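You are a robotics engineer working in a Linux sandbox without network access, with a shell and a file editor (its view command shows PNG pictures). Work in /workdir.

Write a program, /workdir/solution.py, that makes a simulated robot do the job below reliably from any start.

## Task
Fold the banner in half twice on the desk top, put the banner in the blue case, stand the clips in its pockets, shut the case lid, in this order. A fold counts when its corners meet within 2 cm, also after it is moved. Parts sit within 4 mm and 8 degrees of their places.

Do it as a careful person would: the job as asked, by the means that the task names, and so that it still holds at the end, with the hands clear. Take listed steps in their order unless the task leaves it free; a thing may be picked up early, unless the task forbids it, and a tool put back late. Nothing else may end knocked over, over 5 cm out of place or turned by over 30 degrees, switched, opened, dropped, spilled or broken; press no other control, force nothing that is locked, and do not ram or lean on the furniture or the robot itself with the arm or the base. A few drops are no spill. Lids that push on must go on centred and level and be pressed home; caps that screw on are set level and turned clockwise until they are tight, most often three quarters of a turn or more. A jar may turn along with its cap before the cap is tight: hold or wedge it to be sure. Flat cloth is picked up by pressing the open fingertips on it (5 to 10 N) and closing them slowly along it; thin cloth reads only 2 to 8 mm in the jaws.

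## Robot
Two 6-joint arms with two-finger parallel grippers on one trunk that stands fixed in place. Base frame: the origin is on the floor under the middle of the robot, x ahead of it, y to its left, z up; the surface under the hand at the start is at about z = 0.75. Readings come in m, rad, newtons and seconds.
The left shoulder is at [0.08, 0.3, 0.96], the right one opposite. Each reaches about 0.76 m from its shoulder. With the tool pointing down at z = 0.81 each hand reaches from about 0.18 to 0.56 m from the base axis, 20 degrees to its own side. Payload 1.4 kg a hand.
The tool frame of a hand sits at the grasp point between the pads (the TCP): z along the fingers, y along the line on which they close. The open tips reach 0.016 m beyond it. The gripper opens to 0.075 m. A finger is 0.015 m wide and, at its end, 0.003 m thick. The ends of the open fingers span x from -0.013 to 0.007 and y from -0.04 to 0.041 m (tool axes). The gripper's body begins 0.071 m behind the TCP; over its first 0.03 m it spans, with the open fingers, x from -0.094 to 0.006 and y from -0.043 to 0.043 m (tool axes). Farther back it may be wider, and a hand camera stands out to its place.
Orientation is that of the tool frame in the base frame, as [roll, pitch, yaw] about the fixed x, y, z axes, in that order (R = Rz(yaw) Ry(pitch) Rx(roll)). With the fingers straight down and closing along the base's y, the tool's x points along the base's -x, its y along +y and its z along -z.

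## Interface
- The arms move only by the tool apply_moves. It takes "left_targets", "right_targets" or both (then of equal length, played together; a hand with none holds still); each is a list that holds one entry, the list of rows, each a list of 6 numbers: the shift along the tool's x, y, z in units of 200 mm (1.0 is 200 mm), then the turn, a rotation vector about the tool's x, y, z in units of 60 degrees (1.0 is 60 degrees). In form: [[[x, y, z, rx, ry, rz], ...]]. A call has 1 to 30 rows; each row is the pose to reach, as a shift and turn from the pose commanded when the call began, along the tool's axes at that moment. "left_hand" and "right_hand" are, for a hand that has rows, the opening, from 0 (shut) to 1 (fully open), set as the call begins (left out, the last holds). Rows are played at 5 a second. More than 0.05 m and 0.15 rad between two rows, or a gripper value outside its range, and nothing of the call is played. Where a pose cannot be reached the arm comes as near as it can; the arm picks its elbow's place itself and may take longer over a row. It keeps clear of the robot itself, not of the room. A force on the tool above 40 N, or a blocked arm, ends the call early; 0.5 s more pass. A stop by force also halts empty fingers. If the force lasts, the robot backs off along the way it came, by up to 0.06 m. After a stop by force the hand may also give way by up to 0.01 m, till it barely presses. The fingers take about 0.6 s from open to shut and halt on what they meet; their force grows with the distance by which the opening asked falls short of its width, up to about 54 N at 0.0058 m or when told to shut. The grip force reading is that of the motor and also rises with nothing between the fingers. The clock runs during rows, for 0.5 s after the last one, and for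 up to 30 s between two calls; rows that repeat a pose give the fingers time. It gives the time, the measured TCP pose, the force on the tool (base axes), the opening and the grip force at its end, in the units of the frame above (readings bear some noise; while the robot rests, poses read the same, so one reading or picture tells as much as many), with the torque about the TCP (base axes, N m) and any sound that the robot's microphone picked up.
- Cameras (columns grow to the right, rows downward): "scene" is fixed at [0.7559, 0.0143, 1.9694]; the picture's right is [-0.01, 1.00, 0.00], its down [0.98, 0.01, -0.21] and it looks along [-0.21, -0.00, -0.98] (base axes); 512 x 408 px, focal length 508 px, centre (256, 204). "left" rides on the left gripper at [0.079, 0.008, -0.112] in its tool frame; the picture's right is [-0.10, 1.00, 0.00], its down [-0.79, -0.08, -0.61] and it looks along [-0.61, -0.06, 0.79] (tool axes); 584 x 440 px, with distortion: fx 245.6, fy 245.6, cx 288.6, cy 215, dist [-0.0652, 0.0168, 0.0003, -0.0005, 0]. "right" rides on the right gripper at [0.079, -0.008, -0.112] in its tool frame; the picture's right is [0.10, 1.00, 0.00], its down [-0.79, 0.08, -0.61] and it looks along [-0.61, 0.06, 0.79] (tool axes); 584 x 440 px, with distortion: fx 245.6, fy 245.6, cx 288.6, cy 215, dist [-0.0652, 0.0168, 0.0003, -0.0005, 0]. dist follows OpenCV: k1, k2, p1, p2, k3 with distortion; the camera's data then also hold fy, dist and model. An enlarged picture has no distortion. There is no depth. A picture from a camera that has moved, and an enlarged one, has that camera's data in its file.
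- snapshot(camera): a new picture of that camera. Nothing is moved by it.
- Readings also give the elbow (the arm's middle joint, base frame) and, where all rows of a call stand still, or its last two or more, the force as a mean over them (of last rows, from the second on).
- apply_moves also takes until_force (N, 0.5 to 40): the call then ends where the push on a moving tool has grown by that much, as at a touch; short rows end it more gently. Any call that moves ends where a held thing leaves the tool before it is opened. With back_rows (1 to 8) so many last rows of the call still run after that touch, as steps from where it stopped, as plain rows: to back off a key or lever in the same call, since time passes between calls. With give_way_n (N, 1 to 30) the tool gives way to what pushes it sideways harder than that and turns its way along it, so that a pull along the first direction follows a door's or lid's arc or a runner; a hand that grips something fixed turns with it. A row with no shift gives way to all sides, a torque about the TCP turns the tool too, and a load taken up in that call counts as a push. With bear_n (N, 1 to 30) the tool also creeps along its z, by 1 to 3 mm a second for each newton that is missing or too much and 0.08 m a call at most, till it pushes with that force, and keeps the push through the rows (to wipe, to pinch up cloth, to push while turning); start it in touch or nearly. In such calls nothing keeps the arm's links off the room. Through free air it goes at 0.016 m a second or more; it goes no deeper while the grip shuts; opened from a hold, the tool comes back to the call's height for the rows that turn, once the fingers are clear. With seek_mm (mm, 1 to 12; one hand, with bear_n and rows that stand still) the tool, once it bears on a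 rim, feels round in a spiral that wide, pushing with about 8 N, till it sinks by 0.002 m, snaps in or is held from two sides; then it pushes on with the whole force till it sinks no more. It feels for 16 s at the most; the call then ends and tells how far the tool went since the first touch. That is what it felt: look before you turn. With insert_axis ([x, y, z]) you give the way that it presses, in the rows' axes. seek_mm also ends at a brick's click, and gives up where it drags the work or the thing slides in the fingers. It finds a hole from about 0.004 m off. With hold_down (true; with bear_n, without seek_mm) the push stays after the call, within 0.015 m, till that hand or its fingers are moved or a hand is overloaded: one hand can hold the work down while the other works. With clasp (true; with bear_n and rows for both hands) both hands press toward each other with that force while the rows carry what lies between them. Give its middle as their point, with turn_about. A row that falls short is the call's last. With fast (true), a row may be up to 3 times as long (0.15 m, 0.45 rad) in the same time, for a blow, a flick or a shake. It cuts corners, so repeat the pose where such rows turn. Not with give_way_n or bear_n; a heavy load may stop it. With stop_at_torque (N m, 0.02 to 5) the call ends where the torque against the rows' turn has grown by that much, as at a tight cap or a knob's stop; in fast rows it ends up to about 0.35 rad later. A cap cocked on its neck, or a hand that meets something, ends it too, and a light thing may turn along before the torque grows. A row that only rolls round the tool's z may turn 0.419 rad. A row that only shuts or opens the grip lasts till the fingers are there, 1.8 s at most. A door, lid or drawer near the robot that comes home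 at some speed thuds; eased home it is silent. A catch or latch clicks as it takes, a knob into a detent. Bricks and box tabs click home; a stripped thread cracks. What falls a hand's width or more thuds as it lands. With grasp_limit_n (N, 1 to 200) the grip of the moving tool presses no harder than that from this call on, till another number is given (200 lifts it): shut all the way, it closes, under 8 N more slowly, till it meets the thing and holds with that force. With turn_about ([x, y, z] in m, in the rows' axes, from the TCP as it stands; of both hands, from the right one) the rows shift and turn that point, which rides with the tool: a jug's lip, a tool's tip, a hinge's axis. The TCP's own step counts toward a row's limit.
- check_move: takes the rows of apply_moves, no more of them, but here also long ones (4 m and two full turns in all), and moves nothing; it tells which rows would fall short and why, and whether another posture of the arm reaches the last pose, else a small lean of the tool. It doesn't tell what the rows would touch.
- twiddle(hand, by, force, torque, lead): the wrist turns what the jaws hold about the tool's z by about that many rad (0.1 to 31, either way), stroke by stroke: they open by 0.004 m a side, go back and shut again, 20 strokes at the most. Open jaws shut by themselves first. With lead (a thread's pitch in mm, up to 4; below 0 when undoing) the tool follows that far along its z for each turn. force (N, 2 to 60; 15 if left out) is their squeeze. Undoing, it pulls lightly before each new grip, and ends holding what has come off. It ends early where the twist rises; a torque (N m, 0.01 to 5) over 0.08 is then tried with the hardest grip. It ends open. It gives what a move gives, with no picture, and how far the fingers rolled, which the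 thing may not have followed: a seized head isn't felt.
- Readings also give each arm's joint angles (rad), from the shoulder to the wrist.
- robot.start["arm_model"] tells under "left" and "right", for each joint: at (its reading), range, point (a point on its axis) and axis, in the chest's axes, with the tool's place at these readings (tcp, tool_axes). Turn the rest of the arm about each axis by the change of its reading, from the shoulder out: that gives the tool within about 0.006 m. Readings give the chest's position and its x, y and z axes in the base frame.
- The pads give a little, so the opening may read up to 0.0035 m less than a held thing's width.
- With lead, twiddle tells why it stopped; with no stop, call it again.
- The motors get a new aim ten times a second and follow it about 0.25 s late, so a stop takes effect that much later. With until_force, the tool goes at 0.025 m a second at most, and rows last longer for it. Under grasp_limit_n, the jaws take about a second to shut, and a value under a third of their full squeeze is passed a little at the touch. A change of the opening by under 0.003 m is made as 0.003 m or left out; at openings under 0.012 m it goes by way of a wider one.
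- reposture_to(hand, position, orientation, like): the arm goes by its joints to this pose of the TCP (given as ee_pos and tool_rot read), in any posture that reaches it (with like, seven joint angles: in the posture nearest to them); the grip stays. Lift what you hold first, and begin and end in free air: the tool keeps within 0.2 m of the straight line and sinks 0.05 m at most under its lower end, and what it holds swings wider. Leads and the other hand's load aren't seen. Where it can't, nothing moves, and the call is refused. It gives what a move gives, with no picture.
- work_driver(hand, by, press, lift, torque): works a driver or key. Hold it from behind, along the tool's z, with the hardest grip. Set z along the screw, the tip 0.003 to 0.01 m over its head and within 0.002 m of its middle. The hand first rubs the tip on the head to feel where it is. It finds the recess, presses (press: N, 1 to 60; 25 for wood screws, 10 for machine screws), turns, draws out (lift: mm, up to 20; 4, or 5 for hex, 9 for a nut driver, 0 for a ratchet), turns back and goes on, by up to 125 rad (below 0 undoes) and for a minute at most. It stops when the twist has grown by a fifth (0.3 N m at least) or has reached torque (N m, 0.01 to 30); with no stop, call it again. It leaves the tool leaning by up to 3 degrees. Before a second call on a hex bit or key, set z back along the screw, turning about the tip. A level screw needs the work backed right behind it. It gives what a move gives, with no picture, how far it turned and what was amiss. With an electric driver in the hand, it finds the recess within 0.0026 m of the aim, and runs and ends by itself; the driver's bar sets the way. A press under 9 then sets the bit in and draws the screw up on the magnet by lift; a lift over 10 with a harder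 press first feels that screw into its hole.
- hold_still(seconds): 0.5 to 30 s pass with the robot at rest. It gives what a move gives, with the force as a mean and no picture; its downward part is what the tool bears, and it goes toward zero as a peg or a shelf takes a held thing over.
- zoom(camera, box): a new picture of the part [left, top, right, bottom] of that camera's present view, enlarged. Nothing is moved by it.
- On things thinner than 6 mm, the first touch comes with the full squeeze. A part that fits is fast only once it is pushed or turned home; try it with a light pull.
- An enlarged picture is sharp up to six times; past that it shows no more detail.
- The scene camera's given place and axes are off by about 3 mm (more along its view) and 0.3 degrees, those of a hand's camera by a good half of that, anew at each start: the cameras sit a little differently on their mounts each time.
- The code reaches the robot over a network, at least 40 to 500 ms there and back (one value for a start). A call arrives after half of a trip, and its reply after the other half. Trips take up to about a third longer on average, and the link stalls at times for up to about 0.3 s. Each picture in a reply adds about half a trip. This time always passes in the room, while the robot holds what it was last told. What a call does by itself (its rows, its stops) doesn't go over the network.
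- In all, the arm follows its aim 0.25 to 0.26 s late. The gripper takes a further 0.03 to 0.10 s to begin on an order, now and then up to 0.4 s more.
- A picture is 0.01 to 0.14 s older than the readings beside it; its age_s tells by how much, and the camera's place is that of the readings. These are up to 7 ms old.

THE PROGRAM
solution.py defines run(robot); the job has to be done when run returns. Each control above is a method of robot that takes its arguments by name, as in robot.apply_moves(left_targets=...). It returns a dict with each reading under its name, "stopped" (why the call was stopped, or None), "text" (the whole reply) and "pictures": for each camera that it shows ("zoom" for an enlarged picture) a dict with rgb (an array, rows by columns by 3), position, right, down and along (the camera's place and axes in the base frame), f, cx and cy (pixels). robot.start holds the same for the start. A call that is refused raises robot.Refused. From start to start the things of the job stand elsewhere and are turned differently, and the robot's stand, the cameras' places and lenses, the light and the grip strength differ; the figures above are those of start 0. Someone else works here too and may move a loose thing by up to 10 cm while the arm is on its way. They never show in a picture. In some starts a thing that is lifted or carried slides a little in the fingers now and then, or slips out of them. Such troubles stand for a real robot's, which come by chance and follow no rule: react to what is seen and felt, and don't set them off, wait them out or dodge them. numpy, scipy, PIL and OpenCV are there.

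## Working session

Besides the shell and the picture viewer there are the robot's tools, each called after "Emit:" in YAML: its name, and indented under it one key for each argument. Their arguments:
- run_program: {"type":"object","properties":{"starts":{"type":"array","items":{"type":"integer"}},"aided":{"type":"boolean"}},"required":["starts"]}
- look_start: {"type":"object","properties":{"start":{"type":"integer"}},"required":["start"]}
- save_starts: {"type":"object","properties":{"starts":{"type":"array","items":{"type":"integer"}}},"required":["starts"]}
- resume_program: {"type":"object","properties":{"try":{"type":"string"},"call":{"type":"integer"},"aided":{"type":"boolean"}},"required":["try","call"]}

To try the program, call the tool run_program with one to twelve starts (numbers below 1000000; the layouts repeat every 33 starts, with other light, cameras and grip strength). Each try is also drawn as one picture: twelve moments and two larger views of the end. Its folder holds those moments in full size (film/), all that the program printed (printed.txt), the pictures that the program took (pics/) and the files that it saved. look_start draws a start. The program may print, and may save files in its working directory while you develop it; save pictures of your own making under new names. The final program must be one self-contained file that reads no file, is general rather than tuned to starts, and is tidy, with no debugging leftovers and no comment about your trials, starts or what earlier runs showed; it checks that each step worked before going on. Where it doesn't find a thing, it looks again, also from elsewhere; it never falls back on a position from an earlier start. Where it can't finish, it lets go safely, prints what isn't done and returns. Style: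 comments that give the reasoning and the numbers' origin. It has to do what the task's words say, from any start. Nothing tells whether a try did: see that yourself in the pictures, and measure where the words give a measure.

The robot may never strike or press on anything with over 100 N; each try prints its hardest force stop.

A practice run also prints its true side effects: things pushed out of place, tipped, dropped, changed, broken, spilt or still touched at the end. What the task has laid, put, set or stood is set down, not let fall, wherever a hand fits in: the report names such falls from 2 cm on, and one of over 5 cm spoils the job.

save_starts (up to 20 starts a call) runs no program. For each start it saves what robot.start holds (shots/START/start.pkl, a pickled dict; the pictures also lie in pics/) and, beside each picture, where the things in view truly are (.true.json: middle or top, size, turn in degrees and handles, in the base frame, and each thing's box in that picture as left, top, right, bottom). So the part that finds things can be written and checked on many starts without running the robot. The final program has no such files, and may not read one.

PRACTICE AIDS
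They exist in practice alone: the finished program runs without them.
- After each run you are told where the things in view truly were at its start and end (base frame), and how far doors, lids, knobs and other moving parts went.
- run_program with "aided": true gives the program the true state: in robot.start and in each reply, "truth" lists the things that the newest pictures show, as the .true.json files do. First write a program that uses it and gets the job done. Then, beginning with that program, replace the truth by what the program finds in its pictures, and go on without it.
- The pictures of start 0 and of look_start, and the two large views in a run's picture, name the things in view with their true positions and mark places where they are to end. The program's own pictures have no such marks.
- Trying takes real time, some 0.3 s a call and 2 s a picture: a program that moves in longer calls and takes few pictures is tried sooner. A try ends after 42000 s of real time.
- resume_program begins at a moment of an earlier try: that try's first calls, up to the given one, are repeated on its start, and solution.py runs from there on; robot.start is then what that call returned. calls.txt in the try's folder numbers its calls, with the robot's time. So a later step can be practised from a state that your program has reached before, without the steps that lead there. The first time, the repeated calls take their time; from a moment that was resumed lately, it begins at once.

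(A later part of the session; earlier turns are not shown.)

View /workdir/v/a.png

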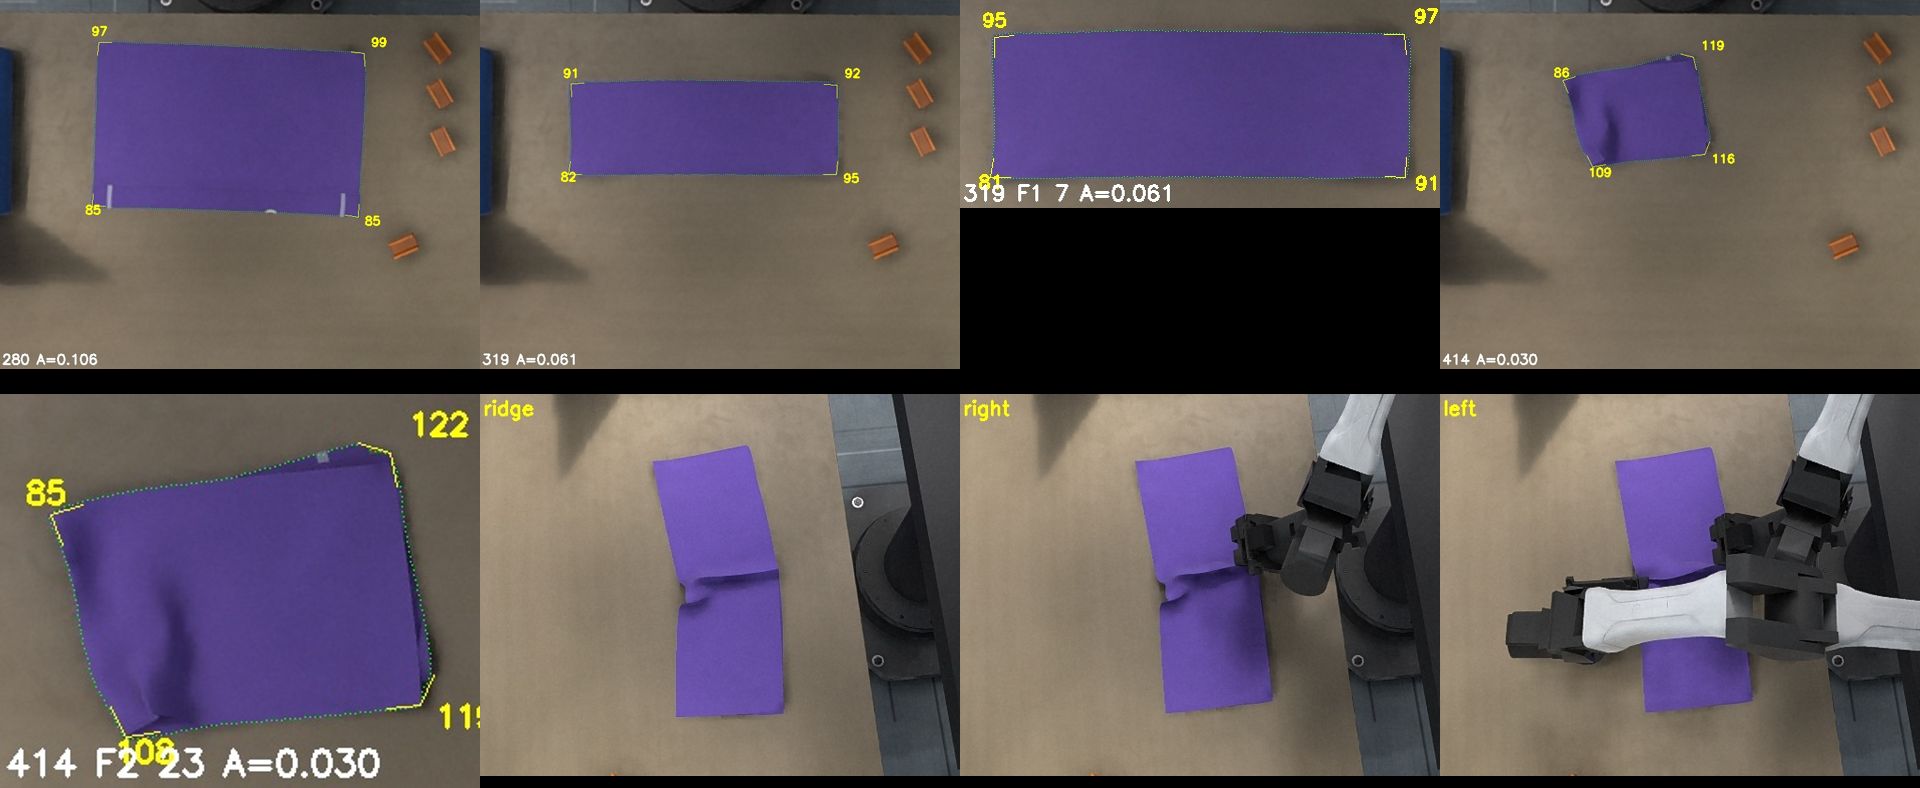

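```bash
cd /workdir && ls runs/040_start7/pics | tail -12; ls runs/040_start7/film; tail -22 runs/040_start7/calls.txt | cut -c1-220; cat src/50_cloth.py
```

```text
304_zoom.json
304_zoom.png
305_zoom.json
305_zoom.png
313_right.json
313_right.png
314_scene.json
314_scene.png
321_zoom.json
321_zoom.png
322_zoom.json
322_zoom.png
00_278s.png
01_294s.png
02_305s.png
03_310s.png
04_327s.png
05_347s.png
06_366s.png
07_389s.png
08_394s.png
09_406s.png
10_427s.png
11_444s.png
261 410.1 s apply_moves
262 413.5 s apply_moves
263 413.7 s zoom
264 414.3 s zoom
265 414.8 s zoom
266 418.2 s apply_moves
267 419.6 s apply_moves
268 421.1 s apply_moves
269 422.5 s apply_moves
270 424.0 s apply_moves
271 425.3 s apply_moves
272 426.7 s apply_moves
273 426.9 s snapshot
274 427.3 s snapshot
275 434.2 s apply_moves
276 436.7 s apply_moves
277 438.2 s apply_moves
278 439.9 s apply_moves
279 441.2 s apply_moves
280 443.6 s apply_moves
281 443.8 s zoom
282 444.2 s zoom
# ---------------------------------------------------------------------------------------------
# Handling cloth
# ---------------------------------------------------------------------------------------------

PINCH_DEPTH = 0.02  # the arm gives about 0.4 N for each millimetre, so this presses with some 8 N
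LAYER = 0.002  # what each layer adds to a stack's height
SWING = 0.115  # of a shake: about the longest row that the arm takes
HANG_BACK = 0.065  # the banner hangs this far before the place to which its lower edge is drawn
# Kinds of pinch: the angle from a tip's inward direction at which the fingers best close, how far off that they may be,
# and what a radian off costs. Closing along an edge raises a pleat, which runs in from that edge as a fold does.
ROUGH = (0.0, 1.4, 1.0)
SPIKE = (np.pi / 2, 1.6, 1.5)
PLEAT = (np.pi / 2, 0.25, 5.0)
SCOOP = (0.0, 0.1, 0.0)
MIDDLE = (np.pi / 2, 0.1, 0.0)
PLEAT_INSET = 0.016  # the fingers' middle keeps this far inside an edge along which they close
# Openings: a small pinch takes no other layer of a heap along, a larger one more surely raises a loop from flat cloth.
ON_HEAP, ON_TIP, ON_FLAT, ON_PACKET = 0.04, 0.048, 0.06, 0.07


class Pinch:
    """A way for a hand to pinch the cloth at a tip of its outline.

    One fingertip stands on the cloth, the other on the desk just outside it. The hand follows inward as they close,
    so the first stays where it is and the second pushes all layers up between them.
    Closing across a tip, the hand stays where it is.
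    """

    def __init__(self, hand, tip, yaw, tilt, opening, stack):
        self.hand, self.tip, self.yaw, self.tilt, self.opening, self.stack = hand, tip, yaw, tilt, opening, stack
        closing = across(heading(yaw))
        self.closing = closing if closing @ tip.inward >= 0 else -closing
        straight = self.closing @ tip.inward
        self.scoop = min(1.0, np.sqrt(2) * straight) if straight > 0.25 else 0.0
        aside = min(PLEAT_INSET / np.sin(tip.angle / 2), 0.024) * (tip.inward - straight * self.closing)
        # The outer finger starts 7 mm outside the edge that it pushes.
        self.inset = self.scoop * (opening / 2 - 0.007) * self.closing + aside
        self.sweep = self.scoop * opening / 2 * self.closing
        self.cost, self.slip, self.shift, self.depth = 0.0, np.zeros(2), np.zeros(2), 0.0

    @property
    def anchor(self):
        """The place on the cloth that the fingertips hold."""
        return self.tip.place + self.inset + self.sweep + self.slip

    def keep_behind(self, edge):
        """Move in so that no finger goes over the desk's edge, where it would catch. Returns by how much."""
        short = max(0.0, edge + 0.015 + abs(self.closing[0]) * self.opening / 2 - self.tip.place[0] - self.inset[0])
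        self.inset = self.inset + [short, 0]
        return short

    def pose(self, rise, shift=(0, 0), shut=0.0):
        """The pose with the fingertips this far above the desk, once the fingers have shut by that share."""
        # The inner fingertip stands higher by the stack, so that the outer one stays on the desk under all layers.
        lean = self.scoop * self.stack / max(self.opening * (1 - shut), 0.02)
        axes = turn(np.append(-across(self.closing), 0) * lean) @ tool(self.yaw, self.tilt)
        return at(self.tip.place + self.inset + shift + shut * self.sweep, rise) - TIP * axes[:, 2], axes


class Grasp:
    """Both hands holding the banner: their axes in a lane along x, how far left of its middle each is, the cloth's drop."""

    def __init__(self, axes, lefts, drop):
        self.axes, self.lefts, self.drop = axes, lefts, drop

    @classmethod
    def of(cls, pinches, drop):
        """The grasp that keeps these pinches as they are to the cloth."""
        end = Lane.behind([p.tip for p in pinches])
        return cls({p.hand: tool(p.yaw - end.slant, p.tilt) for p in pinches},
                   {p.hand: (p.anchor - end.origin) @ end.left - 0.001 * SIDE[p.hand] for p in pinches}, drop)

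    @property
    def span(self):
        return self.lefts["left"] - self.lefts["right"]

    def spanning(self, span):
        return Grasp(self.axes, {hand: left + SIDE[hand] * (span - self.span) / 2 for hand, left in self.lefts.items()}, self.drop)

    def turned(self, slant, lean):
        return {hand: yawed(slant) @ turn([0, lean, 0]) @ axes for hand, axes in self.axes.items()}

    def poses(self, lane, ahead, height, lean=0.0):
        """The hands' poses at a station: this far along a lane and above the desk, the wrists leaning ahead by so much."""
        return both_at({hand: at(lane.point(ahead, left), height) for hand, left in self.lefts.items()}, self.turned(lane.slant, lean))


class ClothPlanner(Crew):
    """Chooses pinches and lanes that the arms can manage. Costs count roughly in radians of awkwardness."""

    def pinch_choices(self, hand, tip, opening, kind=None, layers=1):
        """The pinches that the arm can make at a tip, best first. A narrow tip is simply taken between the fingers."""
        best, leeway, price = kind or (ROUGH if tip.angle > np.radians(50) else SPIKE)
        out, choices = outward(hand, tip.place), []
        askews = [askew for askew in np.arange(-7, 9) * np.pi / 16 if abs(abs(askew) - best) < leeway]
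        for askew, side in product(askews, (-1, 1)):
            yaw, off = out + wrap(bearing(tip.inward) + askew + side * np.pi / 2 - out), abs(askew) - best
            for tilt in (0, 0.15, 0.3, 0.45, 0.6, 0.75, -0.2, -0.4) if abs(yaw - out) < JOINT_HIGH[5] else ():
                pinch = Pinch(hand, tip, yaw, tilt, opening, layers * LAYER)
                pinch.cost = price * abs(off) + 0.2 * abs(yaw - out) + 2 * abs(tilt) + 40 * pinch.keep_behind(self.edge)
                if self.can_make(pinch):
                    choices.append(pinch)
        return sorted(choices, key=lambda pinch: pinch.cost)

    def can_make(self, pinch):
        hand, down = pinch.hand, pinch.pose(0)
        return (all(joint_room(hand, *pose) > 0.08 for pose in (pinch.pose(-0.015, shut=1), pinch.pose(0.04), down))
                and off_trunk(hand, pinch.pose(-PINCH_DEPTH)) > TRUNK_ROOM - 0.005 and self.case.clearance(hand, down) > 0.01
                and off_desk(hand, down) > 0.008
                and min(self.case.clearance(hand, pose, walls=False) for pose in (down, pinch.pose(0.1))) > 0.03)

    def pairs(self, tips, *how):
        """The two hands' pinches at these tips that leave room between the arms, best first, one for each pair of yaws."""
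        choices, yaws = [self.pinch_choices(hand, tip, *how) for hand, tip in zip(HANDS, tips)], set()
        for pair in sorted(product(*choices), key=pinching_cost)[:1500]:
            if (pair[0].yaw, pair[1].yaw) not in yaws and all(
                    between_arms({p.hand: p.pose(rise, shut=shut) for p in pair}) > ARM_ROOM for rise, shut in ((0, 1), (0.05, 0))):
                yaws.add((pair[0].yaw, pair[1].yaw))
                yield pair

    def best_pair(self, ends, *how):
        """The best pinches at any of these pairs of tips, or None."""
        return min((pair for tips in ends for pair in islice(self.pairs(tips, *how), 1)), key=pinching_cost, default=None)

    def lanes(self, widths, depth, slants, backs=(0.06,)):
        """Lanes between the case and the row of clips for a cloth with this near and far width and this depth.

        It stays behind the desk's edge by one of backs, and as far from the robot's beam, which the hands' cameras would meet.
        """
        beside, lanes = self.case.place[1] + CASE_HALF, []
        for slant, back in product(slants, backs):
            spots = np.array([Lane([0, 0], slant).point(ahead, side * width / 2) for ahead, width in zip((0, depth), widths) for side in (1, -1)])
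            for apart in np.arange(0.025, max(0.59 - np.ptp(spots[:, 1]), 0.05), 0.03):
                origin = [max(self.edge, 0.23) + back, beside + apart] - spots.min(0)
                lanes.append(Lane(origin, slant, 12 * max(0.0, 0.08 - apart) + 0.2 * abs(slant)))
        return sorted(lanes, key=lambda lane: lane.cost)

    def strain(self, grasp, lane, ahead, height, lean=0.0):
        """What a station costs: much where room is lacking, and a little where the hands have to leave the grasp's axes."""
        poses = grasp.poses(lane, ahead, height, lean)
        lacks, bent = [ARM_ROOM - between_arms(poses)], 0.0
        for hand, axes in grasp.turned(lane.slant, lean).items():
            pose = poses[hand]
            lacks += [TRUNK_ROOM - off_trunk(hand, pose), 0.012 - off_desk(hand, pose), 0.1 * (0.05 - joint_room(hand, *pose)),
                      0.03 - self.case.clearance(hand, pose, walls=False), 0.015 - self.case.clearance(hand, pose)]
            bent += norm(turn_between(pose[1], axes))
        return 200 * np.maximum(lacks, 0).sum() + bent * (1.5 if height < 0.03 else 0.2)

    def best_lane(self, grasp, lanes, stations, onward, least=np.inf):
        """The cheapest lane, or None if none costs under least, and its cost.

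        For a lane, stations gives those on the way to it, and onward the cost of the next step there.
        """
        best = None
        for lane in lanes:
            cost = lane.cost
            for station in stations(lane):
                cost += self.strain(grasp, *station) if cost < least else 0
            cost += onward(lane) if cost < least else 0
            if cost < least:
                best, least = lane, cost
        return best, least


def pinching_cost(pinches):
    return sum(pinch.cost for pinch in pinches) if pinches else 10.0


class ClothHands(ClothPlanner):
    """The moves that spreading, folding and stowing have in common."""

    def holds(self, hand, least=0.0004):
        """Shut on nothing the jaws read up to 1 mm, mostly 0; a layer adds about 0.8 mm."""
        return least < self.arms.gap(hand) < 0.025

    def look(self):
        self.park()
        views = map(self.eyes.banner, chain([None], self.other_views()))
        view = next((view for view in views if view.found), None)
        if view is None:
            raise Trouble("the banner is not to be seen on the desk")
        dbg_view(view, self)
        return view

    def pinch(self, pinches, flat=False, depth=PINCH_DEPTH):
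        """Make these pinches; one that comes up empty is made once more, larger. Returns whether all hold."""
        arms, open_hands = self.arms, list(pinches)
        if self.travel({p.hand: p.pose(0.04) for p in pinches}, {p.hand: p.opening for p in pinches}, 0.12, wait=1):
            return False
        for _ in range(2):
            if self._press_and_close(open_hands, depth):
                return False
            open_hands = [p for p in open_hands if not self.holds(p.hand, 0.0011)]
            if not open_hands:
                return True
            for p in open_hands:
                vars(p).update(vars(Pinch(p.hand, p.tip, p.yaw, p.tilt, min(p.opening + 0.015, FULL_GAP), p.stack)))
                p.inset = p.inset + (0 if flat else 0.012) * p.tip.inward
                p.keep_behind(self.edge)
            arms.grip({p.hand: p.opening for p in open_hands})
            arms.follow({p.hand: [p.pose(0.04)] for p in open_hands}, 0.1, wait=1)
        return False

    def press(self, pinches, depth, shut=0.0):
        """Press the fingertips down from just above. Returns why it was stopped, if it was."""
        arms = self.arms
        stopped = arms.follow({p.hand: [p.pose(0.014, shut=shut)] for p in pinches}, 0.1, wait=1)
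        for p in pinches:
            # Going on the same way, the joints keep the same lag, so what is off here can be taken out on the way down.
            lag = p.pose(0.014, shut=shut)[0] - arms.pose(p.hand)[0]
            p.shift, p.depth = lag[:2], depth - min(lag[2], 0)
        return stopped or arms.follow({p.hand: [p.pose(-p.depth, p.shift, shut)] for p in pinches}, 0.07)

    def slide_fingers(self, pinches, shares):
        """Shut the pressing fingers by each of these shares in turn. Returns why it was stopped, if it was."""
        for share in shares:
            stopped = self.arms.play({p.hand: [p.pose(-p.depth, p.shift, share)] for p in pinches},
                                     {p.hand: p.opening * (1 - share) for p in pinches}, grasp_limit_n=30)
            # Cloth that shifts between the fingers is reported as lost; whether it is shows in the end.
            if stopped and "left the tool" not in stopped:
                return stopped
        return None

    def _press_and_close(self, pinches, depth):
        arms, stopped = self.arms, self.press(pinches, depth)
        if stopped:
            return stopped
        for p in pinches:
            p.slip = (arms.pose(p.hand)[0] - p.pose(0)[0])[:2]
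        dbg_pinch(self, pinches, 'press')
        stopped = self.slide_fingers(pinches, (1 / 3, 2 / 3, 1))
        dbg_pinch(self, pinches, 'shut')
        arms.follow({p.hand: [p.pose(0.025, shut=1)] for p in pinches}, 0.12, {p.hand: 0 for p in pinches}, wait=1,
                    despite=FALSE_ALARMS + ("left the tool",))
        dbg_pinch(self, pinches, 'up')
        return stopped

    def release(self, ways, opening=0.06):
        """Open the fingers, each hand going its way meanwhile so that the pinched loop can unroll there, and lift them."""
        arms, starts = self.arms, dict(self.arms.aim)
        for share in (0.5, 1):
            # Where the closing line slopes, the hand rises by what the lower finger would sink.
            shifts = {hand: share * opening / 2 * np.append(way, abs(starts[hand][1][2, 1])) for hand, way in ways.items()}
            arms.play({hand: [within_reach(hand, (starts[hand][0] + shift, starts[hand][1]), ELBOW_BENT)] for hand, shift in shifts.items()},
                      dict.fromkeys(ways, share * opening), despite=FALSE_ALARMS + ("left the tool",))
        arms.follow({hand: [within_reach(hand, raised(arms.aim[hand], 0.05), ELBOW_BENT)] for hand in ways}, 0.1)

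    def let_go(self):
        """Set down what the hands hold, in the middle of the free desk if it hangs from them, and draw them back."""
        arms = self.arms
        holding = [hand for hand in HANDS if self.holds(hand)]
        if any(fingertips(arms.pose(hand))[2] > DESK_Z + 0.045 for hand in holding):
            self.park([hand for hand in HANDS if hand not in holding])
            lane = Lane([max(self.edge + 0.1, 0.32), self.case.place[1] + 0.38], 0.0)
            height = max(arms.aim[hand][0][2] for hand in holding) - DESK_Z
            grasp = Grasp(dict.fromkeys(HANDS, POINTING_DOWN), {hand: 0.11 * SIDE[hand] for hand in HANDS}, height)
            path = [grasp.poses(lane, 0.12 * (1 - share), share * height + 0.015) for share in (0.8, 0.4, 0)]
            arms.follow({hand: [poses[hand] for poses in path] for hand in holding}, 0.2)
        shut = [hand for hand in HANDS if arms.gap(hand) < 0.025 and stride(arms.aim[hand], PARKED[hand]) > 0.01]
        if shut:
            arms.grip(dict.fromkeys(shut, 0.04))
        self.park()

    def carry(self, stations, speed=0.2, **options):
        """Both hands through a list of pairs of poses. Returns whether both still hold."""
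        stopped = self.arms.follow({hand: [station[hand] for station in stations] for hand in HANDS}, speed, **options)
        return not stopped and all(map(self.holds, HANDS))

    def span(self):
        return norm(fingertips(self.arms.pose("left")) - fingertips(self.arms.pose("right")))

    def hands_lane(self):
        """The lane that starts midway between the hands, square to the line through them."""
        left, right = (fingertips(self.arms.aim[hand])[:2] for hand in HANDS)
        return Lane((left + right) / 2, wrap(bearing(left - right) - np.pi / 2))

    def hang(self, grasp, lane, ahead, height, speed=0.25):
        """Lift what both hands hold off the desk to a station, turning the pair as they go. Returns whether they hold."""
        starts = [fingertips(self.arms.aim[hand]) for hand in HANDS]
        middle, slant = (starts[0] + starts[1]) / 2, self.hands_lane().slant
        goal = at(lane.point(ahead, np.mean(list(grasp.lefts.values()))), height)
        spans = [norm((starts[0] - starts[1])[:2]), grasp.span]
        before = {hand: yawed(-slant) @ self.arms.aim[hand][1] for hand in HANDS}
        stations = []
        for share in np.linspace(0, 1, 7)[1:]:
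            # The pair turns before it is high, where the forearms would be in each other's way.
            turned = min(1.0, 1.5 * share)
            way = Lane((middle + (goal - middle) * share)[:2], slant + (lane.slant - slant) * turned)
            axes = {hand: turn(turn_between(before[hand], grasp.axes[hand]) * turned) @ before[hand] for hand in HANDS}
            lefts = {hand: SIDE[hand] * np.interp(share, [0, 1], spans) / 2 for hand in HANDS}
            stations.append(Grasp(axes, lefts, 0).poses(way, 0, middle[2] - DESK_Z + (goal[2] - middle[2]) * share**0.8))
        return self.carry(stations, speed)

    def shake(self, swings):
        """Rows to and fro are near the second sway of the hanging cloth: it whips, and layers that cling fall open."""
        rows = {hand: [within_reach(hand, (self.arms.aim[hand][0] + swing * share, self.arms.aim[hand][1]))
                       for share in (1, 0) * 5] for hand, swing in swings.items()}
        return not self.arms.play(rows, wait=8) and all(map(self.holds, swings))

    def shake_out(self, lane):
        return self.shake({hand: np.append(SWING * lane.ahead - 0.005 * SIDE[hand] * lane.left, -0.02) for hand in HANDS})
```

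```bash
cd /workdir && python3 - <<'P'
from PIL import Image
fs=['313_right','314_scene','321_zoom','322_zoom']
ims=[Image.open(f'runs/040_start7/pics/{f}.png').convert('RGB') for f in fs]
print([i.size for i in ims])
W=800
ims=[i.resize((W,int(i.size[1]*W/i.size[0]))) for i in ims]
H=max(i.size[1] for i in ims)
s=Image.new('RGB',(W*2,H*2))
for k,i in enumerate(ims): s.paste(i,((k%2)*W,(k//2)*H))
s.save('v/a.png')
P
cat dev/dbg.py | head -150
```

```text
[(584, 440), (512, 408), (512, 408), (512, 408)]
_job=run
import time as _time, pickle as _pickle
_T0=_time.time()
_A=[None]
def log(*x):
    t=_A[0].state['time'] if _A[0] else 0
    with open('log.txt','a') as f: print(f"[{t}|{_time.time()-_T0:.0f}]",*x,file=f)
def thing(r,name): return [t for t in r.get('truth',[]) if t['name']==name]
def show(a,tag,hands=HANDS):
    _A[0]=a
    for h in hands:
        p,R=a.pose(h)
        log(tag,h[0],p.round(3),'err',np.round((p-a.aim[h][0])*1000).astype(int),np.round(np.degrees(turn_between(a.aim[h][1],R))).astype(int),'F',a.state[h+'_force'],'gap',a.gap(h),(a.state['stopped'] or '')[:90])
def mm(v): return str(np.round(np.asarray(v)*1000).astype(int).tolist()).replace(' ','')
def corners(r):
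    t=thing(r,'banner')
    return np.array(t[0]['own_corners']) if t else None
def ban(r,tag=''):
    t=thing(r,'banner')
    if t:
        C=np.array(t[0]['own_corners'])
        log('  ban',tag,mm(C-[0,0,.75]),t[0].get('lies_open'),mm(t[0]['top_z']-.75),mm([norm(C[i]-C[(i+1)%4]) for i in range(4)])); return C
def hung(s,tag,hand='left'):
    s.eyes.robot.snapshot(camera='scene'); C=corners(s.eyes.robot.last)
    if C is not None and tag in('single','taut'): log('  ',tag,[mm(np.linalg.norm(C-fingertips(s.arms.pose(h)),axis=1)/10) for h in ([hand] if tag=='single' else HANDS)])
    elif C is not None: log('  ',tag,mm((C-s.arms.pose(hand)[0])/10),mm([norm(C[i]-C[(i+1)%4]) for i in range(4)]))
def proj0(c,p):
    d=np.array(p)-c['position']; z=d@c['along']
    return np.array([c['cx']+c['f']*(d@c['right'])/z,c['cy']+c['f']*(d@c['down'])/z])
def zoom_at(robot,c,p,half):
    u=proj0(c,p); r=half*c['f']/((np.array(p)-c['position'])@c['along'])
    box=[max(0,int(u[0]-r)),max(0,int(u[1]-r)),min(512,int(u[0]+r)),min(408,int(u[1]+r))]
    return robot.zoom(camera='scene',box=box)
def lean(hand,p,yaw=None,tmin=0.0,room=0.2):
    o=outward(hand,p)
    for t in np.arange(tmin,1.5,0.05):
        R=tool(o if yaw is None else yaw,t,o)
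        if joint_room(hand,np.array(p),R)>room: return np.array(p),R
    log('unreachable',hand,p); return np.array(p),tool(o if yaw is None else yaw,0.6,o)
import re as _re
CAP=[400]
class TimeUp(BaseException): pass
class Spy:
    "keeps the truth of the last picture"
    def __init__(s,r): s.r=r; s.start=r.start; s.last=r.start; s.Refused=r.Refused; s.n=0; s.t=0; s.ex=''
    def __getattr__(s,k):
        f=getattr(s.r,k)
        def g(*a,**kw):
            out=f(*a,**kw); s.n+=1
            s.t=out.get('time',getattr(s,'t',0))
            if out.get('pictures'): s.last=out
            if out.get('stopped'): log('STOP',out['stopped'].split(';')[0].replace('stopped in ','').replace('the force on the tool passed its limit at','FORCE')[:70],*([] if 'left the tool' in out['stopped'] else [(out[h+'_ee_pos'],out[h+'_force'],np.round(out[h+'_joint angles'],2).tolist(),len(kw.get(h+'_targets',[[]])[0]),np.round(kw.get(h+'_targets',[[[0]]])[0][-1],2).tolist()) for h in HANDS if h+' hand' in out['stopped']]))
            if k not in('snapshot','zoom'):
                ex=[l for l in out.get('text','').splitlines() if l.strip() and not _re.match(r'(time|left_|right_|chest|stopped)',l) and 'stopped in row' not in l and 'joints allow' not in l and 'stops so far' not in l]
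                if ex and ' '.join(ex)!=getattr(s,'ex',''): s.ex=' '.join(ex); log('TEXT',s.n,s.ex[:330])
            if s.t>CAP[0]: raise TimeUp()
            return out
        return g
def run(robot):
    import traceback
    try: main(Spy(robot))
    except TimeUp: log('TIME UP')
    except Exception: log(traceback.format_exc()[-900:])
_N=[0]
def save_view(v,label=''):
    im=np.ascontiguousarray(v.camera.sample(v.camera.rgb,v.chart.points)[...,::-1])
    px=lambda p:tuple(int(round(x)) for x in ((p-v.chart.low)/v.chart.cell)[::-1])
    if v.found:
        for p in v.line[::3]: cv2.circle(im,px(p),0,(0,255,0),-1)
        for t in v.tips:
            col=(0,255,255)
            for e in t.edges: cv2.line(im,px(t.place),px(t.place+e*0.02),col,1)
            cv2.putText(im,f'{np.degrees(t.angle):.0f}',px(t.place-0.016*t.inward),0,0.6,col,2)
    cv2.putText(im,label+f' A={v.area:.3f}',(3,im.shape[0]-8),0,0.7,(255,255,255),2)
    _N[0]+=1; cv2.imwrite(f'view{_N[0]:02d}.jpg',im)
CK={}
def checkpoint(tag,a,e,extra=None):
    A={k:v for k,v in vars(a).items() if k!='robot'}; A['state']={k:v for k,v in a.state.items() if k not in('pictures','truth')}
    E={k:v for k,v in vars(e).items() if k not in('robot','arms','overview','case','first_case')}
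    ov=dict(vars(e.overview)); ov['rgb']=e.overview.rgb.shape
    _pickle.dump(dict(n=a.robot.n,A=A,E=E,ov=ov,case=vars(e.case),first=vars(e.first_case),extra=extra,t=a.robot.t),open(f'ck_{tag}.pkl','wb'))
    log('checkpoint',tag,a.robot.n)
def restore(robot):
    import base64
    cks=[_pickle.loads(base64.b64decode(v)) for v in CK.values()]
    c=min(cks,key=lambda c:abs(c['t']-robot.start['time'])); log('restored',c['n'],c['t'],robot.start['time'])
    def mk(cls,d): o=cls.__new__(cls); vars(o).update(d); return o
    a=mk(Arms,c['A']); a.robot=robot; e=mk(Eyes,c['E']); e.robot,e.arms=robot,a
    e.overview=mk(Camera,c['ov']); e.overview.rgb=np.zeros(c['ov']['rgb'],np.uint8); e.case=mk(Case,c['case']); e.first_case=mk(Case,c['first'])
    robot.n=c['n']; _A[0]=a; robot.extra=c['extra']
    return a,e
def begin(robot):
    if CK and robot.start.get('time',1)>0: return restore(robot)
    a=Arms(robot); _A[0]=a; e=Eyes(robot,a)
    a.follow({k:[(a.aim[k][0]+[0,0,0.04],a.aim[k][1]),PARKED[k]] for k in HANDS},speed=0.4)
    Crew(a,e).locate_case(); calibrate(e); checkpoint('cal',a,e)
    return a,e
def start_no():
    import os,re
    return os.getcwd()
def which(robot):
    "layout number from the truth"
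    b=thing(robot.start,'banner')[0]['own_corners'][0]
    return min(LAYOUTS,key=lambda k:norm(np.array(LAYOUTS[k])-b))
def tclips(robot): log('  true',[(t['centre'],t['yaw'],t['tilt']) for t in robot.last.get('truth',[]) if 'clip' in t['name'] or t['name']=='blue case'])
LAYOUTS={0: [0.41, 0.13, 0.774], 1: [0.371, 0.095, 0.752], 2: [0.264, 0.204, 0.766], 3: [0.355, 0.111, 0.76], 4: [0.384, 0.037, 0.776], 5: [0.43, -0.028, 0.779], 6: [0.461, 0.215, 0.751], 7: [0.455, 0.172, 0.764], 8: [0.339, 0.218, 0.768], 9: [0.455, 0.103, 0.768], 10: [0.451, 0.269, 0.766], 11: [0.374, 0.198, 0.764], 12: [0.416, 0.285, 0.763], 13: [0.463, 0.358, 0.768], 14: [0.434, 0.213, 0.751], 15: [0.409, 0.361, 0.765], 16: [0.43, -0.039, 0.76], 17: [0.359, 0.042, 0.765], 18: [0.434, 0.183, 0.754], 19: [0.412, 0.157, 0.77], 20: [0.351, 0.272, 0.754], 21: [0.394, 0.184, 0.766], 22: [0.449, 0.252, 0.764], 23: [0.359, 0.181, 0.765], 24: [0.354, 0.311, 0.776], 25: [0.341, 0.253, 0.765], 26: [0.44, 0.336, 0.768], 27: [0.438, 0.376, 0.759], 28: [0.355, 0.179, 0.762], 29: [0.404, -0.034, 0.76], 30: [0.4, 0.203, 0.773], 31: [0.424, 0.162, 0.751], 32: [0.388, 0.235, 0.758]}
def dbg_view(v,s): save_view(v); ban(s.eyes.robot.last)
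def dbg_hung(s,*a): hung(s,*a)
_V={}
def dbg_near(v,hand): _V[hand]=v
def dbg_corner(ex,c,hand):
    v=_V[hand]
    log('  corner',hand[0],'exp',mm(ex.place),'got',c and (mm(c.place-ex.place),mm(c.missing)))
    im=np.ascontiguousarray(v.camera.sample(v.camera.rgb,v.chart.points)[...,::-1])
    px=lambda p:tuple(int(round(x)) for x in ((p-v.chart.low)/v.chart.cell)[::-1])
    if v.found:
        for p in v.line[v.seen][::3]: cv2.circle(im,px(p),0,(0,255,0),-1)
    cv2.circle(im,px(ex.place),2,(255,255,0),-1)
    if c: cv2.circle(im,px(c.place),2,(0,0,255),-1)
    _N[0]+=1; cv2.imwrite(f'corner{_N[0]:02d}.jpg',im)
def dbg_pinch(s,ps,tag):
    a=s.arms
    for p in ps:
        q,R=a.pose(p.hand); t=fingertips((q,R))-fingertips(p.pose(0))
        p.note=(getattr(p,'note','') if tag!='press' else '')+f" {tag} {1000*t[:2]@p.closing:.0f},{1000*t[:2]@across(p.closing):.0f},{1000*t[2]:.0f}"
        if tag=='up': log('pinch',p.hand[0],mm(p.tip.place),f'ang {np.degrees(p.tip.angle):.0f} yaw {np.degrees(p.yaw):.0f} tilt {p.tilt:.1f} askew {np.degrees(np.arccos(min(1,p.closing@p.tip.inward))):.0f}',p.note,'gap',a.gap(p.hand))
        if tag=='up': s.eyes.robot.snapshot(camera=p.hand)
def inlane(C,lane): return mm([[*lane.local(c[:2]-lane.origin),c[2]-.75] for c in C])
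def dbg_release(s,tag,lane,places):
    a=s.arms
    if tag in('down','open','pinched'):
        for h in HANDS:
            if stride(a.aim[h],PARKED[h])>.01: s.eyes.robot.snapshot(camera=h)
    C=corners(s.eyes.robot.last)
    if tag=='down': log('  tips',[(inlane([fingertips(a.pose(h))],lane),places and mm(lane.local(fingertips(a.pose(h))[:2]-places[h])),round(np.degrees(yaw_of(a.pose(h)[1])-lane.slant)),round(float(np.arccos(-a.pose(h)[1][2,2])),2)) for h in HANDS])
    if C is not None: log('  ',tag,inlane(C,lane))
def truth_now(s):
    s.eyes.robot.snapshot(camera='scene'); return corners(s.eyes.robot.last)
def dbg_halves(s,tag,lane):
    C=truth_now(s)
    if C is None: return
    m=(fingertips(s.arms.pose('left'))+fingertips(s.arms.pose('right')))/2
    log('  ',tag,mm([[*lane.local((c-m)[:2]),(c-m)[2]] for c in C]),'span',mm(s.span()))
def dbg_single(s,hand,lane):
    C=truth_now(s); s.eyes.robot.snapshot(camera=hand)
    if C is None: return
    m=fingertips(s.arms.pose(hand)); log('   hung1',mm([[*lane.local((c-m)[:2]),(c-m)[2]] for c in C]),'gap',s.arms.gap(hand))
def dbg_fold(s,n,lane):
    C=corners(s.eyes.robot.last)
    if C is None: return True
```

View /workdir/v/a.png

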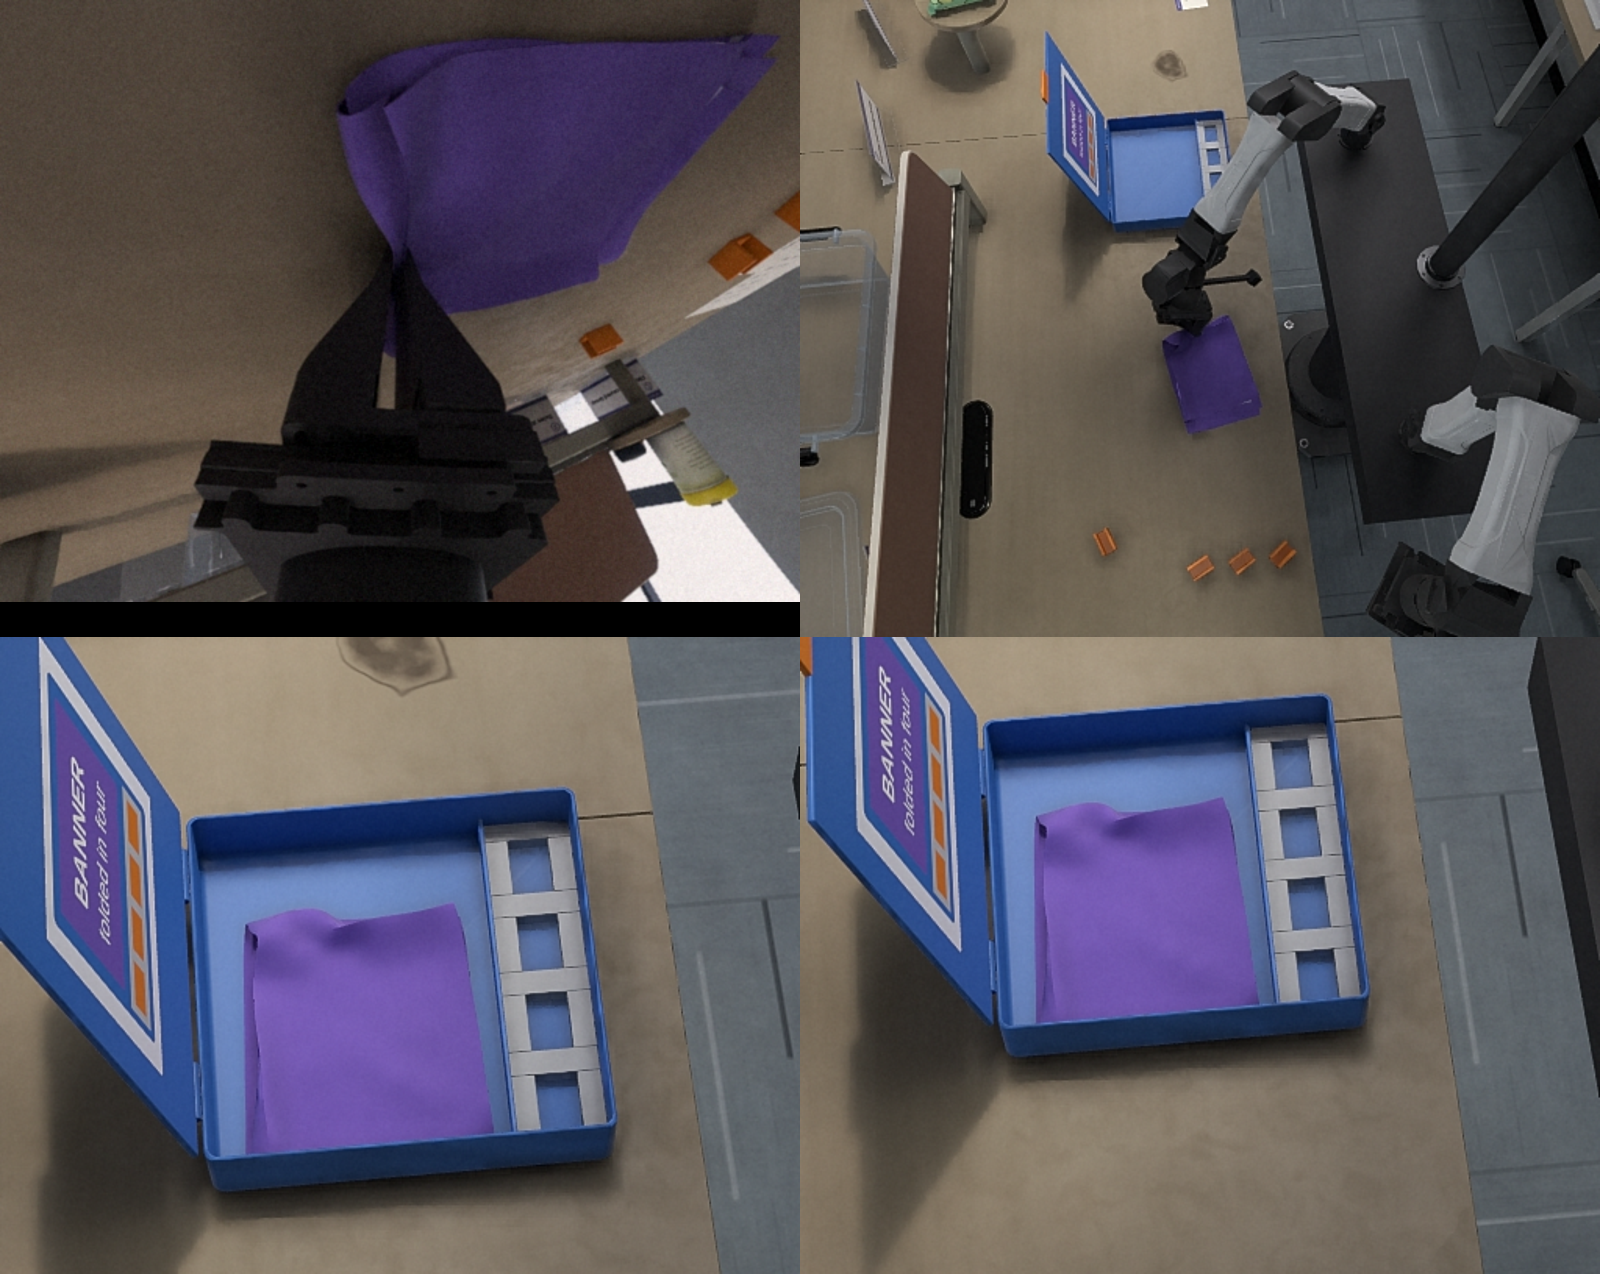

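```bash
cd /workdir && sed -n 150,260p dev/dbg.py; grep -n "lifted\|STOW\|FOLD\|pinch r" runs/038_start7/log.txt | cut -c1-200; grep -n "PARKED *=" -A3 src/*.py; ls runs/040_start7/pics | head -30; cat runs/040_start7/pics/314_scene.json | head -c 600
```

```text
    if C is None: return True
    if n==1:
        i=np.argsort(C[:,:2]@lane.left); e=[]
        for k in (i[2:],i[:2]):
            k=k[np.argsort(C[k,2])]; e.append(C[k[1]]-C[k[0]])
        worst=max(map(norm,e)); log('FOLD1 true',mm(worst),'top-bottom l,r',[mm([*lane.local(x[:2]),x[2]]) for x in e],inlane(C,lane))
    else:
        worst=max(norm(p-q) for p in C for q in C); log('FOLD%d true'%n,mm(worst),inlane(C,lane))
    checkpoint(f'fold{n}',s.arms,s.eyes,(lane.origin,lane.slant))
    s.worst=worst
    if n<3:
        save_view(lane.view,f"{s.arms.state['time']:.0f} F{n} {1000*worst:.0f}")
        for k in ([0,1] if n==1 else [int(lane.near[1].place[0]<lane.near[0].place[0])]): shot2(s.eyes,lane.near[k],f'{s.arms.state["time"]:.0f} F{n} {1000*worst:.0f}')
    return worst<(.06 if n==1 else .09)
def dbg_pocket(s,pocket):
    T=s.eyes.robot.last.get('truth',[]); c=[t for t in T if t['name']=='blue case']
    cl=[t for t in T if 'clip' in t['name']]
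    if cl:
        q=s.arms.pose('right')[0]; t=min(cl,key=lambda t:norm(np.array(t['centre'])-q))
        o=np.array(c[0]['centre'][:2]) if c else s.case.place
        log('    true',mm(np.array(t['centre'])-[o[0]+POCKET_X,o[1]+pocket,.769]),t['yaw'],t['tilt'],c and (c[0]['centre'][:2],c[0]['yaw']),'F',s.arms.state['right_force'])
def dbg_steps(s,pocket,steps):
    if not getattr(s,'stepwise',False): yield steps; return
    for part in (steps[:2],steps[2:3],steps[3:4],steps[4:]):
        yield part
        if part[-1] is not steps[-1]: s.eyes.robot.snapshot(camera='right'); dbg_pocket(s,pocket)
def dbg_lid(s,tag,shift):
    s.eyes.robot.snapshot(camera='right'); a=s.arms
    log('lid',tag,'shift',mm(shift),'err',mm(a.pose('right')[0]-a.aim['right'][0]),'gap',a.gap('right'),a.state['right_force'],[(t['name'],t.get('now'),t.get('centre')) for t in s.eyes.robot.last.get('truth',[]) if t['name'] in('case lid','blue case')])
def dbg_seated(s,pocket):
    cam=s.eyes.from_hand('right'); case=s.eyes.case_from('right',cam); dbg_pocket(s,pocket)
    if case: seated_in(cam,*case,pocket)
_K=[0]
def shot(e,hand,p,r,tag):
    "zoomed picture round p with the true corners drawn in"
    robot=e.robot
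    if hand=='scene':
        cam=e.scene(box_corners(np.array(p)-[r,r,0],np.array(p)+[r,r,0.01]))
    else:
        a=e.arms; c0=e.from_hand(hand); u=np.clip(c0.pixels(np.array(p)),r,[584-r,440-r])
        cam=Camera(robot.zoom(camera=hand,box=[int(u[0]-r),int(u[1]-r),int(u[0]+r),int(u[1]+r)])['pictures']['zoom'])
        (ra,rx),(pt,ax)=a.reading(hand),a.pose(hand)
        cam=cam.moved(np.append(pt-ra,turn_between(rx,ax)),ra); cam=cam.moved((e.mount_error[hand].reshape(2,3)@ax.T).ravel(),pt)
    im=np.clip(cam.rgb[...,::-1]*1.4,0,255).astype(np.uint8).copy(); C=ban(robot.last,tag)
    for c in ([] if C is None else C):
        u,v=(tuple(int(x) for x in np.clip(cam.pixels(q),-999,1999)) for q in (c,at(c,0))); cv2.circle(im,u,3,(0,0,255),-1); cv2.line(im,u,v,(0,255,0),1)
    cv2.putText(im,tag,(3,22),0,.7,(0,255,255),2); _K[0]+=1; cv2.imwrite(f'shot{_K[0]:02d}.jpg',im); return C
def shot2(e,t,tag):
    global log
    keep,log=log,lambda *x:None
    try: shot(e,'scene',at(t.place+0.025*t.inward,0),0.06,tag)
    finally: log=keep
def dbg_view(v,s): save_view(v,f"{s.arms.state['time']:.0f}")
def dbg_sheet(s,sheet):
    C=corners(s.eyes.robot.last)
    if C is None or sheet.view.area<.06: return
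    i=np.argsort(C[:,:2]@sheet.ahead); out=[]
    for k in (i[:2],i[2:]):
        for j in k[np.argsort(-C[k,:2]@sheet.left)]: out.append(f'{j}:'+mm([*sheet.local(C[j,:2]-sheet.origin),C[j,2]-.75]))
    log('  TRUE',' '.join(out))
def dbg_enough(s,sheet,turns): return turns>=getattr(s,'enough',9) and s.is_open(sheet)
def dbg_keel(s,tag,strip):
    o=strip.point(0.1); cam=s.eyes.scene(box_corners(at(o,0)-[.17,.25,0],at(o,0)+[.17,.25,.01])); C=corners(s.eyes.robot.last)
    _K[0]+=1; im=np.clip(cam.rgb[...,::-1]*1.3,0,255).astype(np.uint8).copy(); cv2.putText(im,tag,(3,22),0,.7,(0,255,255),2); cv2.imwrite(f'shot{_K[0]:02d}.jpg',im)
    if C is not None: log('  keel',tag,inlane(C,strip),[s.arms.gap(h) for h in HANDS])
def dbg_hover(s,hand):
    s.eyes.robot.snapshot(camera=hand)

def dbg_fold(s,n,lane,*size):
    if not lane: log('FOLD%d not laid'%n); return
    C=corners(s.eyes.robot.last); worst=-.001; neat=size and lane.is_neat(*size)
    if C is not None and n==1:
        i=np.argsort(C[:,:2]@lane.left); e=[]
        for k in (i[2:],i[:2]):
            k=k[np.argsort(C[k,2])]; e.append(C[k[1]]-C[k[0]])
        worst=max(map(norm,e)); log('FOLD1 true',mm(worst),neat,'top-bottom l,r',[mm([*lane.local(x[:2]),x[2]]) for x in e],inlane(C,lane))
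    elif C is not None:
        worst=max(norm(p-q) for p in C for q in C); log('FOLD%d true'%n,mm(worst),neat,inlane(C,lane))
    checkpoint(f'fold{n}_{s.arms.robot.n}',s.arms,s.eyes,(lane.origin,lane.slant))
    if n<3: save_view(lane.view,f"{s.arms.state['time']:.0f} F{n} {1000*worst:.0f}")

def dbg_print(p): return [round(float(p.view.printed(p,(a,a+.04),(-.06,.06))),2) for a in (0,.04,.08,.12,.16)]
_ai=Arms.__init__
def _ai2(s,r): _A[0]=None; _ai(s,r); _A[0]=s
Arms.__init__=_ai2
_f1=Folder.fold_once
def _f2(s,k): checkpoint(f'flat_{s.arms.robot.n}',s.arms,s.eyes); return _f1(s,k)
Folder.fold_once=_f2
_sc=ClipHands.stand_clips
def _sc2(s): checkpoint('stowed',s.arms,s.eyes); _sc(s); checkpoint('clips',s.arms,s.eyes)
ClipHands.stand_clips=_sc2

6:[296.9|107] pinch r [440,-61] ang 180 yaw 88 tilt 0.0 askew 90  press -0,3,3 shut 4,1,3 up -1,1,19 gap 0.002
10:[317.0|243] FOLD1 true 7 top-bottom l,r ['[5,5,0]', '[-3,3,0]'] [[1,203,1],[6,208,1],[7,-209,1],[4,-206,1]]
27:[389.8|888] FOLD2 true 11 [[4,-71,3],[1,-70,1],[4,-71,1],[11,-72,1]]
30:[389.8|892] STOW ('[424,-2]', 0)
31:[403.1|963] pinch r [424,-2] ang 180 yaw 8 tilt 0.0 askew 0  press -2,1,6 shut 29,-10,6 up 28,-3,19 gap 0.003
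32:[403.1|973]    lifted [[16,-29,-25],[16,-28,-25],[16,-28,-25],[16,-29,-25]] [8,3,8,4]
35:[418.9|1112] STOWED x [-47,122] y [-99,108]
36:[418.9|1112] FOLD3 true 67 [[409,-257,19],[416,-192,6],[415,-193,6],[416,-193,5]]
38:[418.9|1112] STOW RESULT True
src/40_eyes.py:6:PARKED = {hand: (np.array([0.16, 0.5 * SIDE[hand], 1.0]), tool(0.9 * SIDE[hand])) for hand in HANDS}
src/40_eyes.py-7-
src/40_eyes.py-8-
src/40_eyes.py-9-class Eyes:
210_zoom.json
210_zoom.png
213_zoom.json
213_zoom.png
214_zoom.json
214_zoom.png
223_left.json
223_left.png
224_right.json
224_right.png
228_scene.json
228_scene.png
230_scene.json
230_scene.png
235_zoom.json
235_zoom.png
236_zoom.json
236_zoom.png
245_left.json
245_left.png
251_zoom.json
251_zoom.png
255_right.json
255_right.png
264_right.json
264_right.png
268_right.json
268_right.png
269_zoom.json
269_zoom.png
{"position": [0.4436, 0.4425, 1.9199], "right": [-0.9957, 0.093, 0.0], "down": [0.0875, 0.9368, -0.3388], "along": [-0.0315, -0.3374, -0.9408], "f": 403.3, "cx": 256.0, "cy": 204.0, "age_s": 0.135}
```

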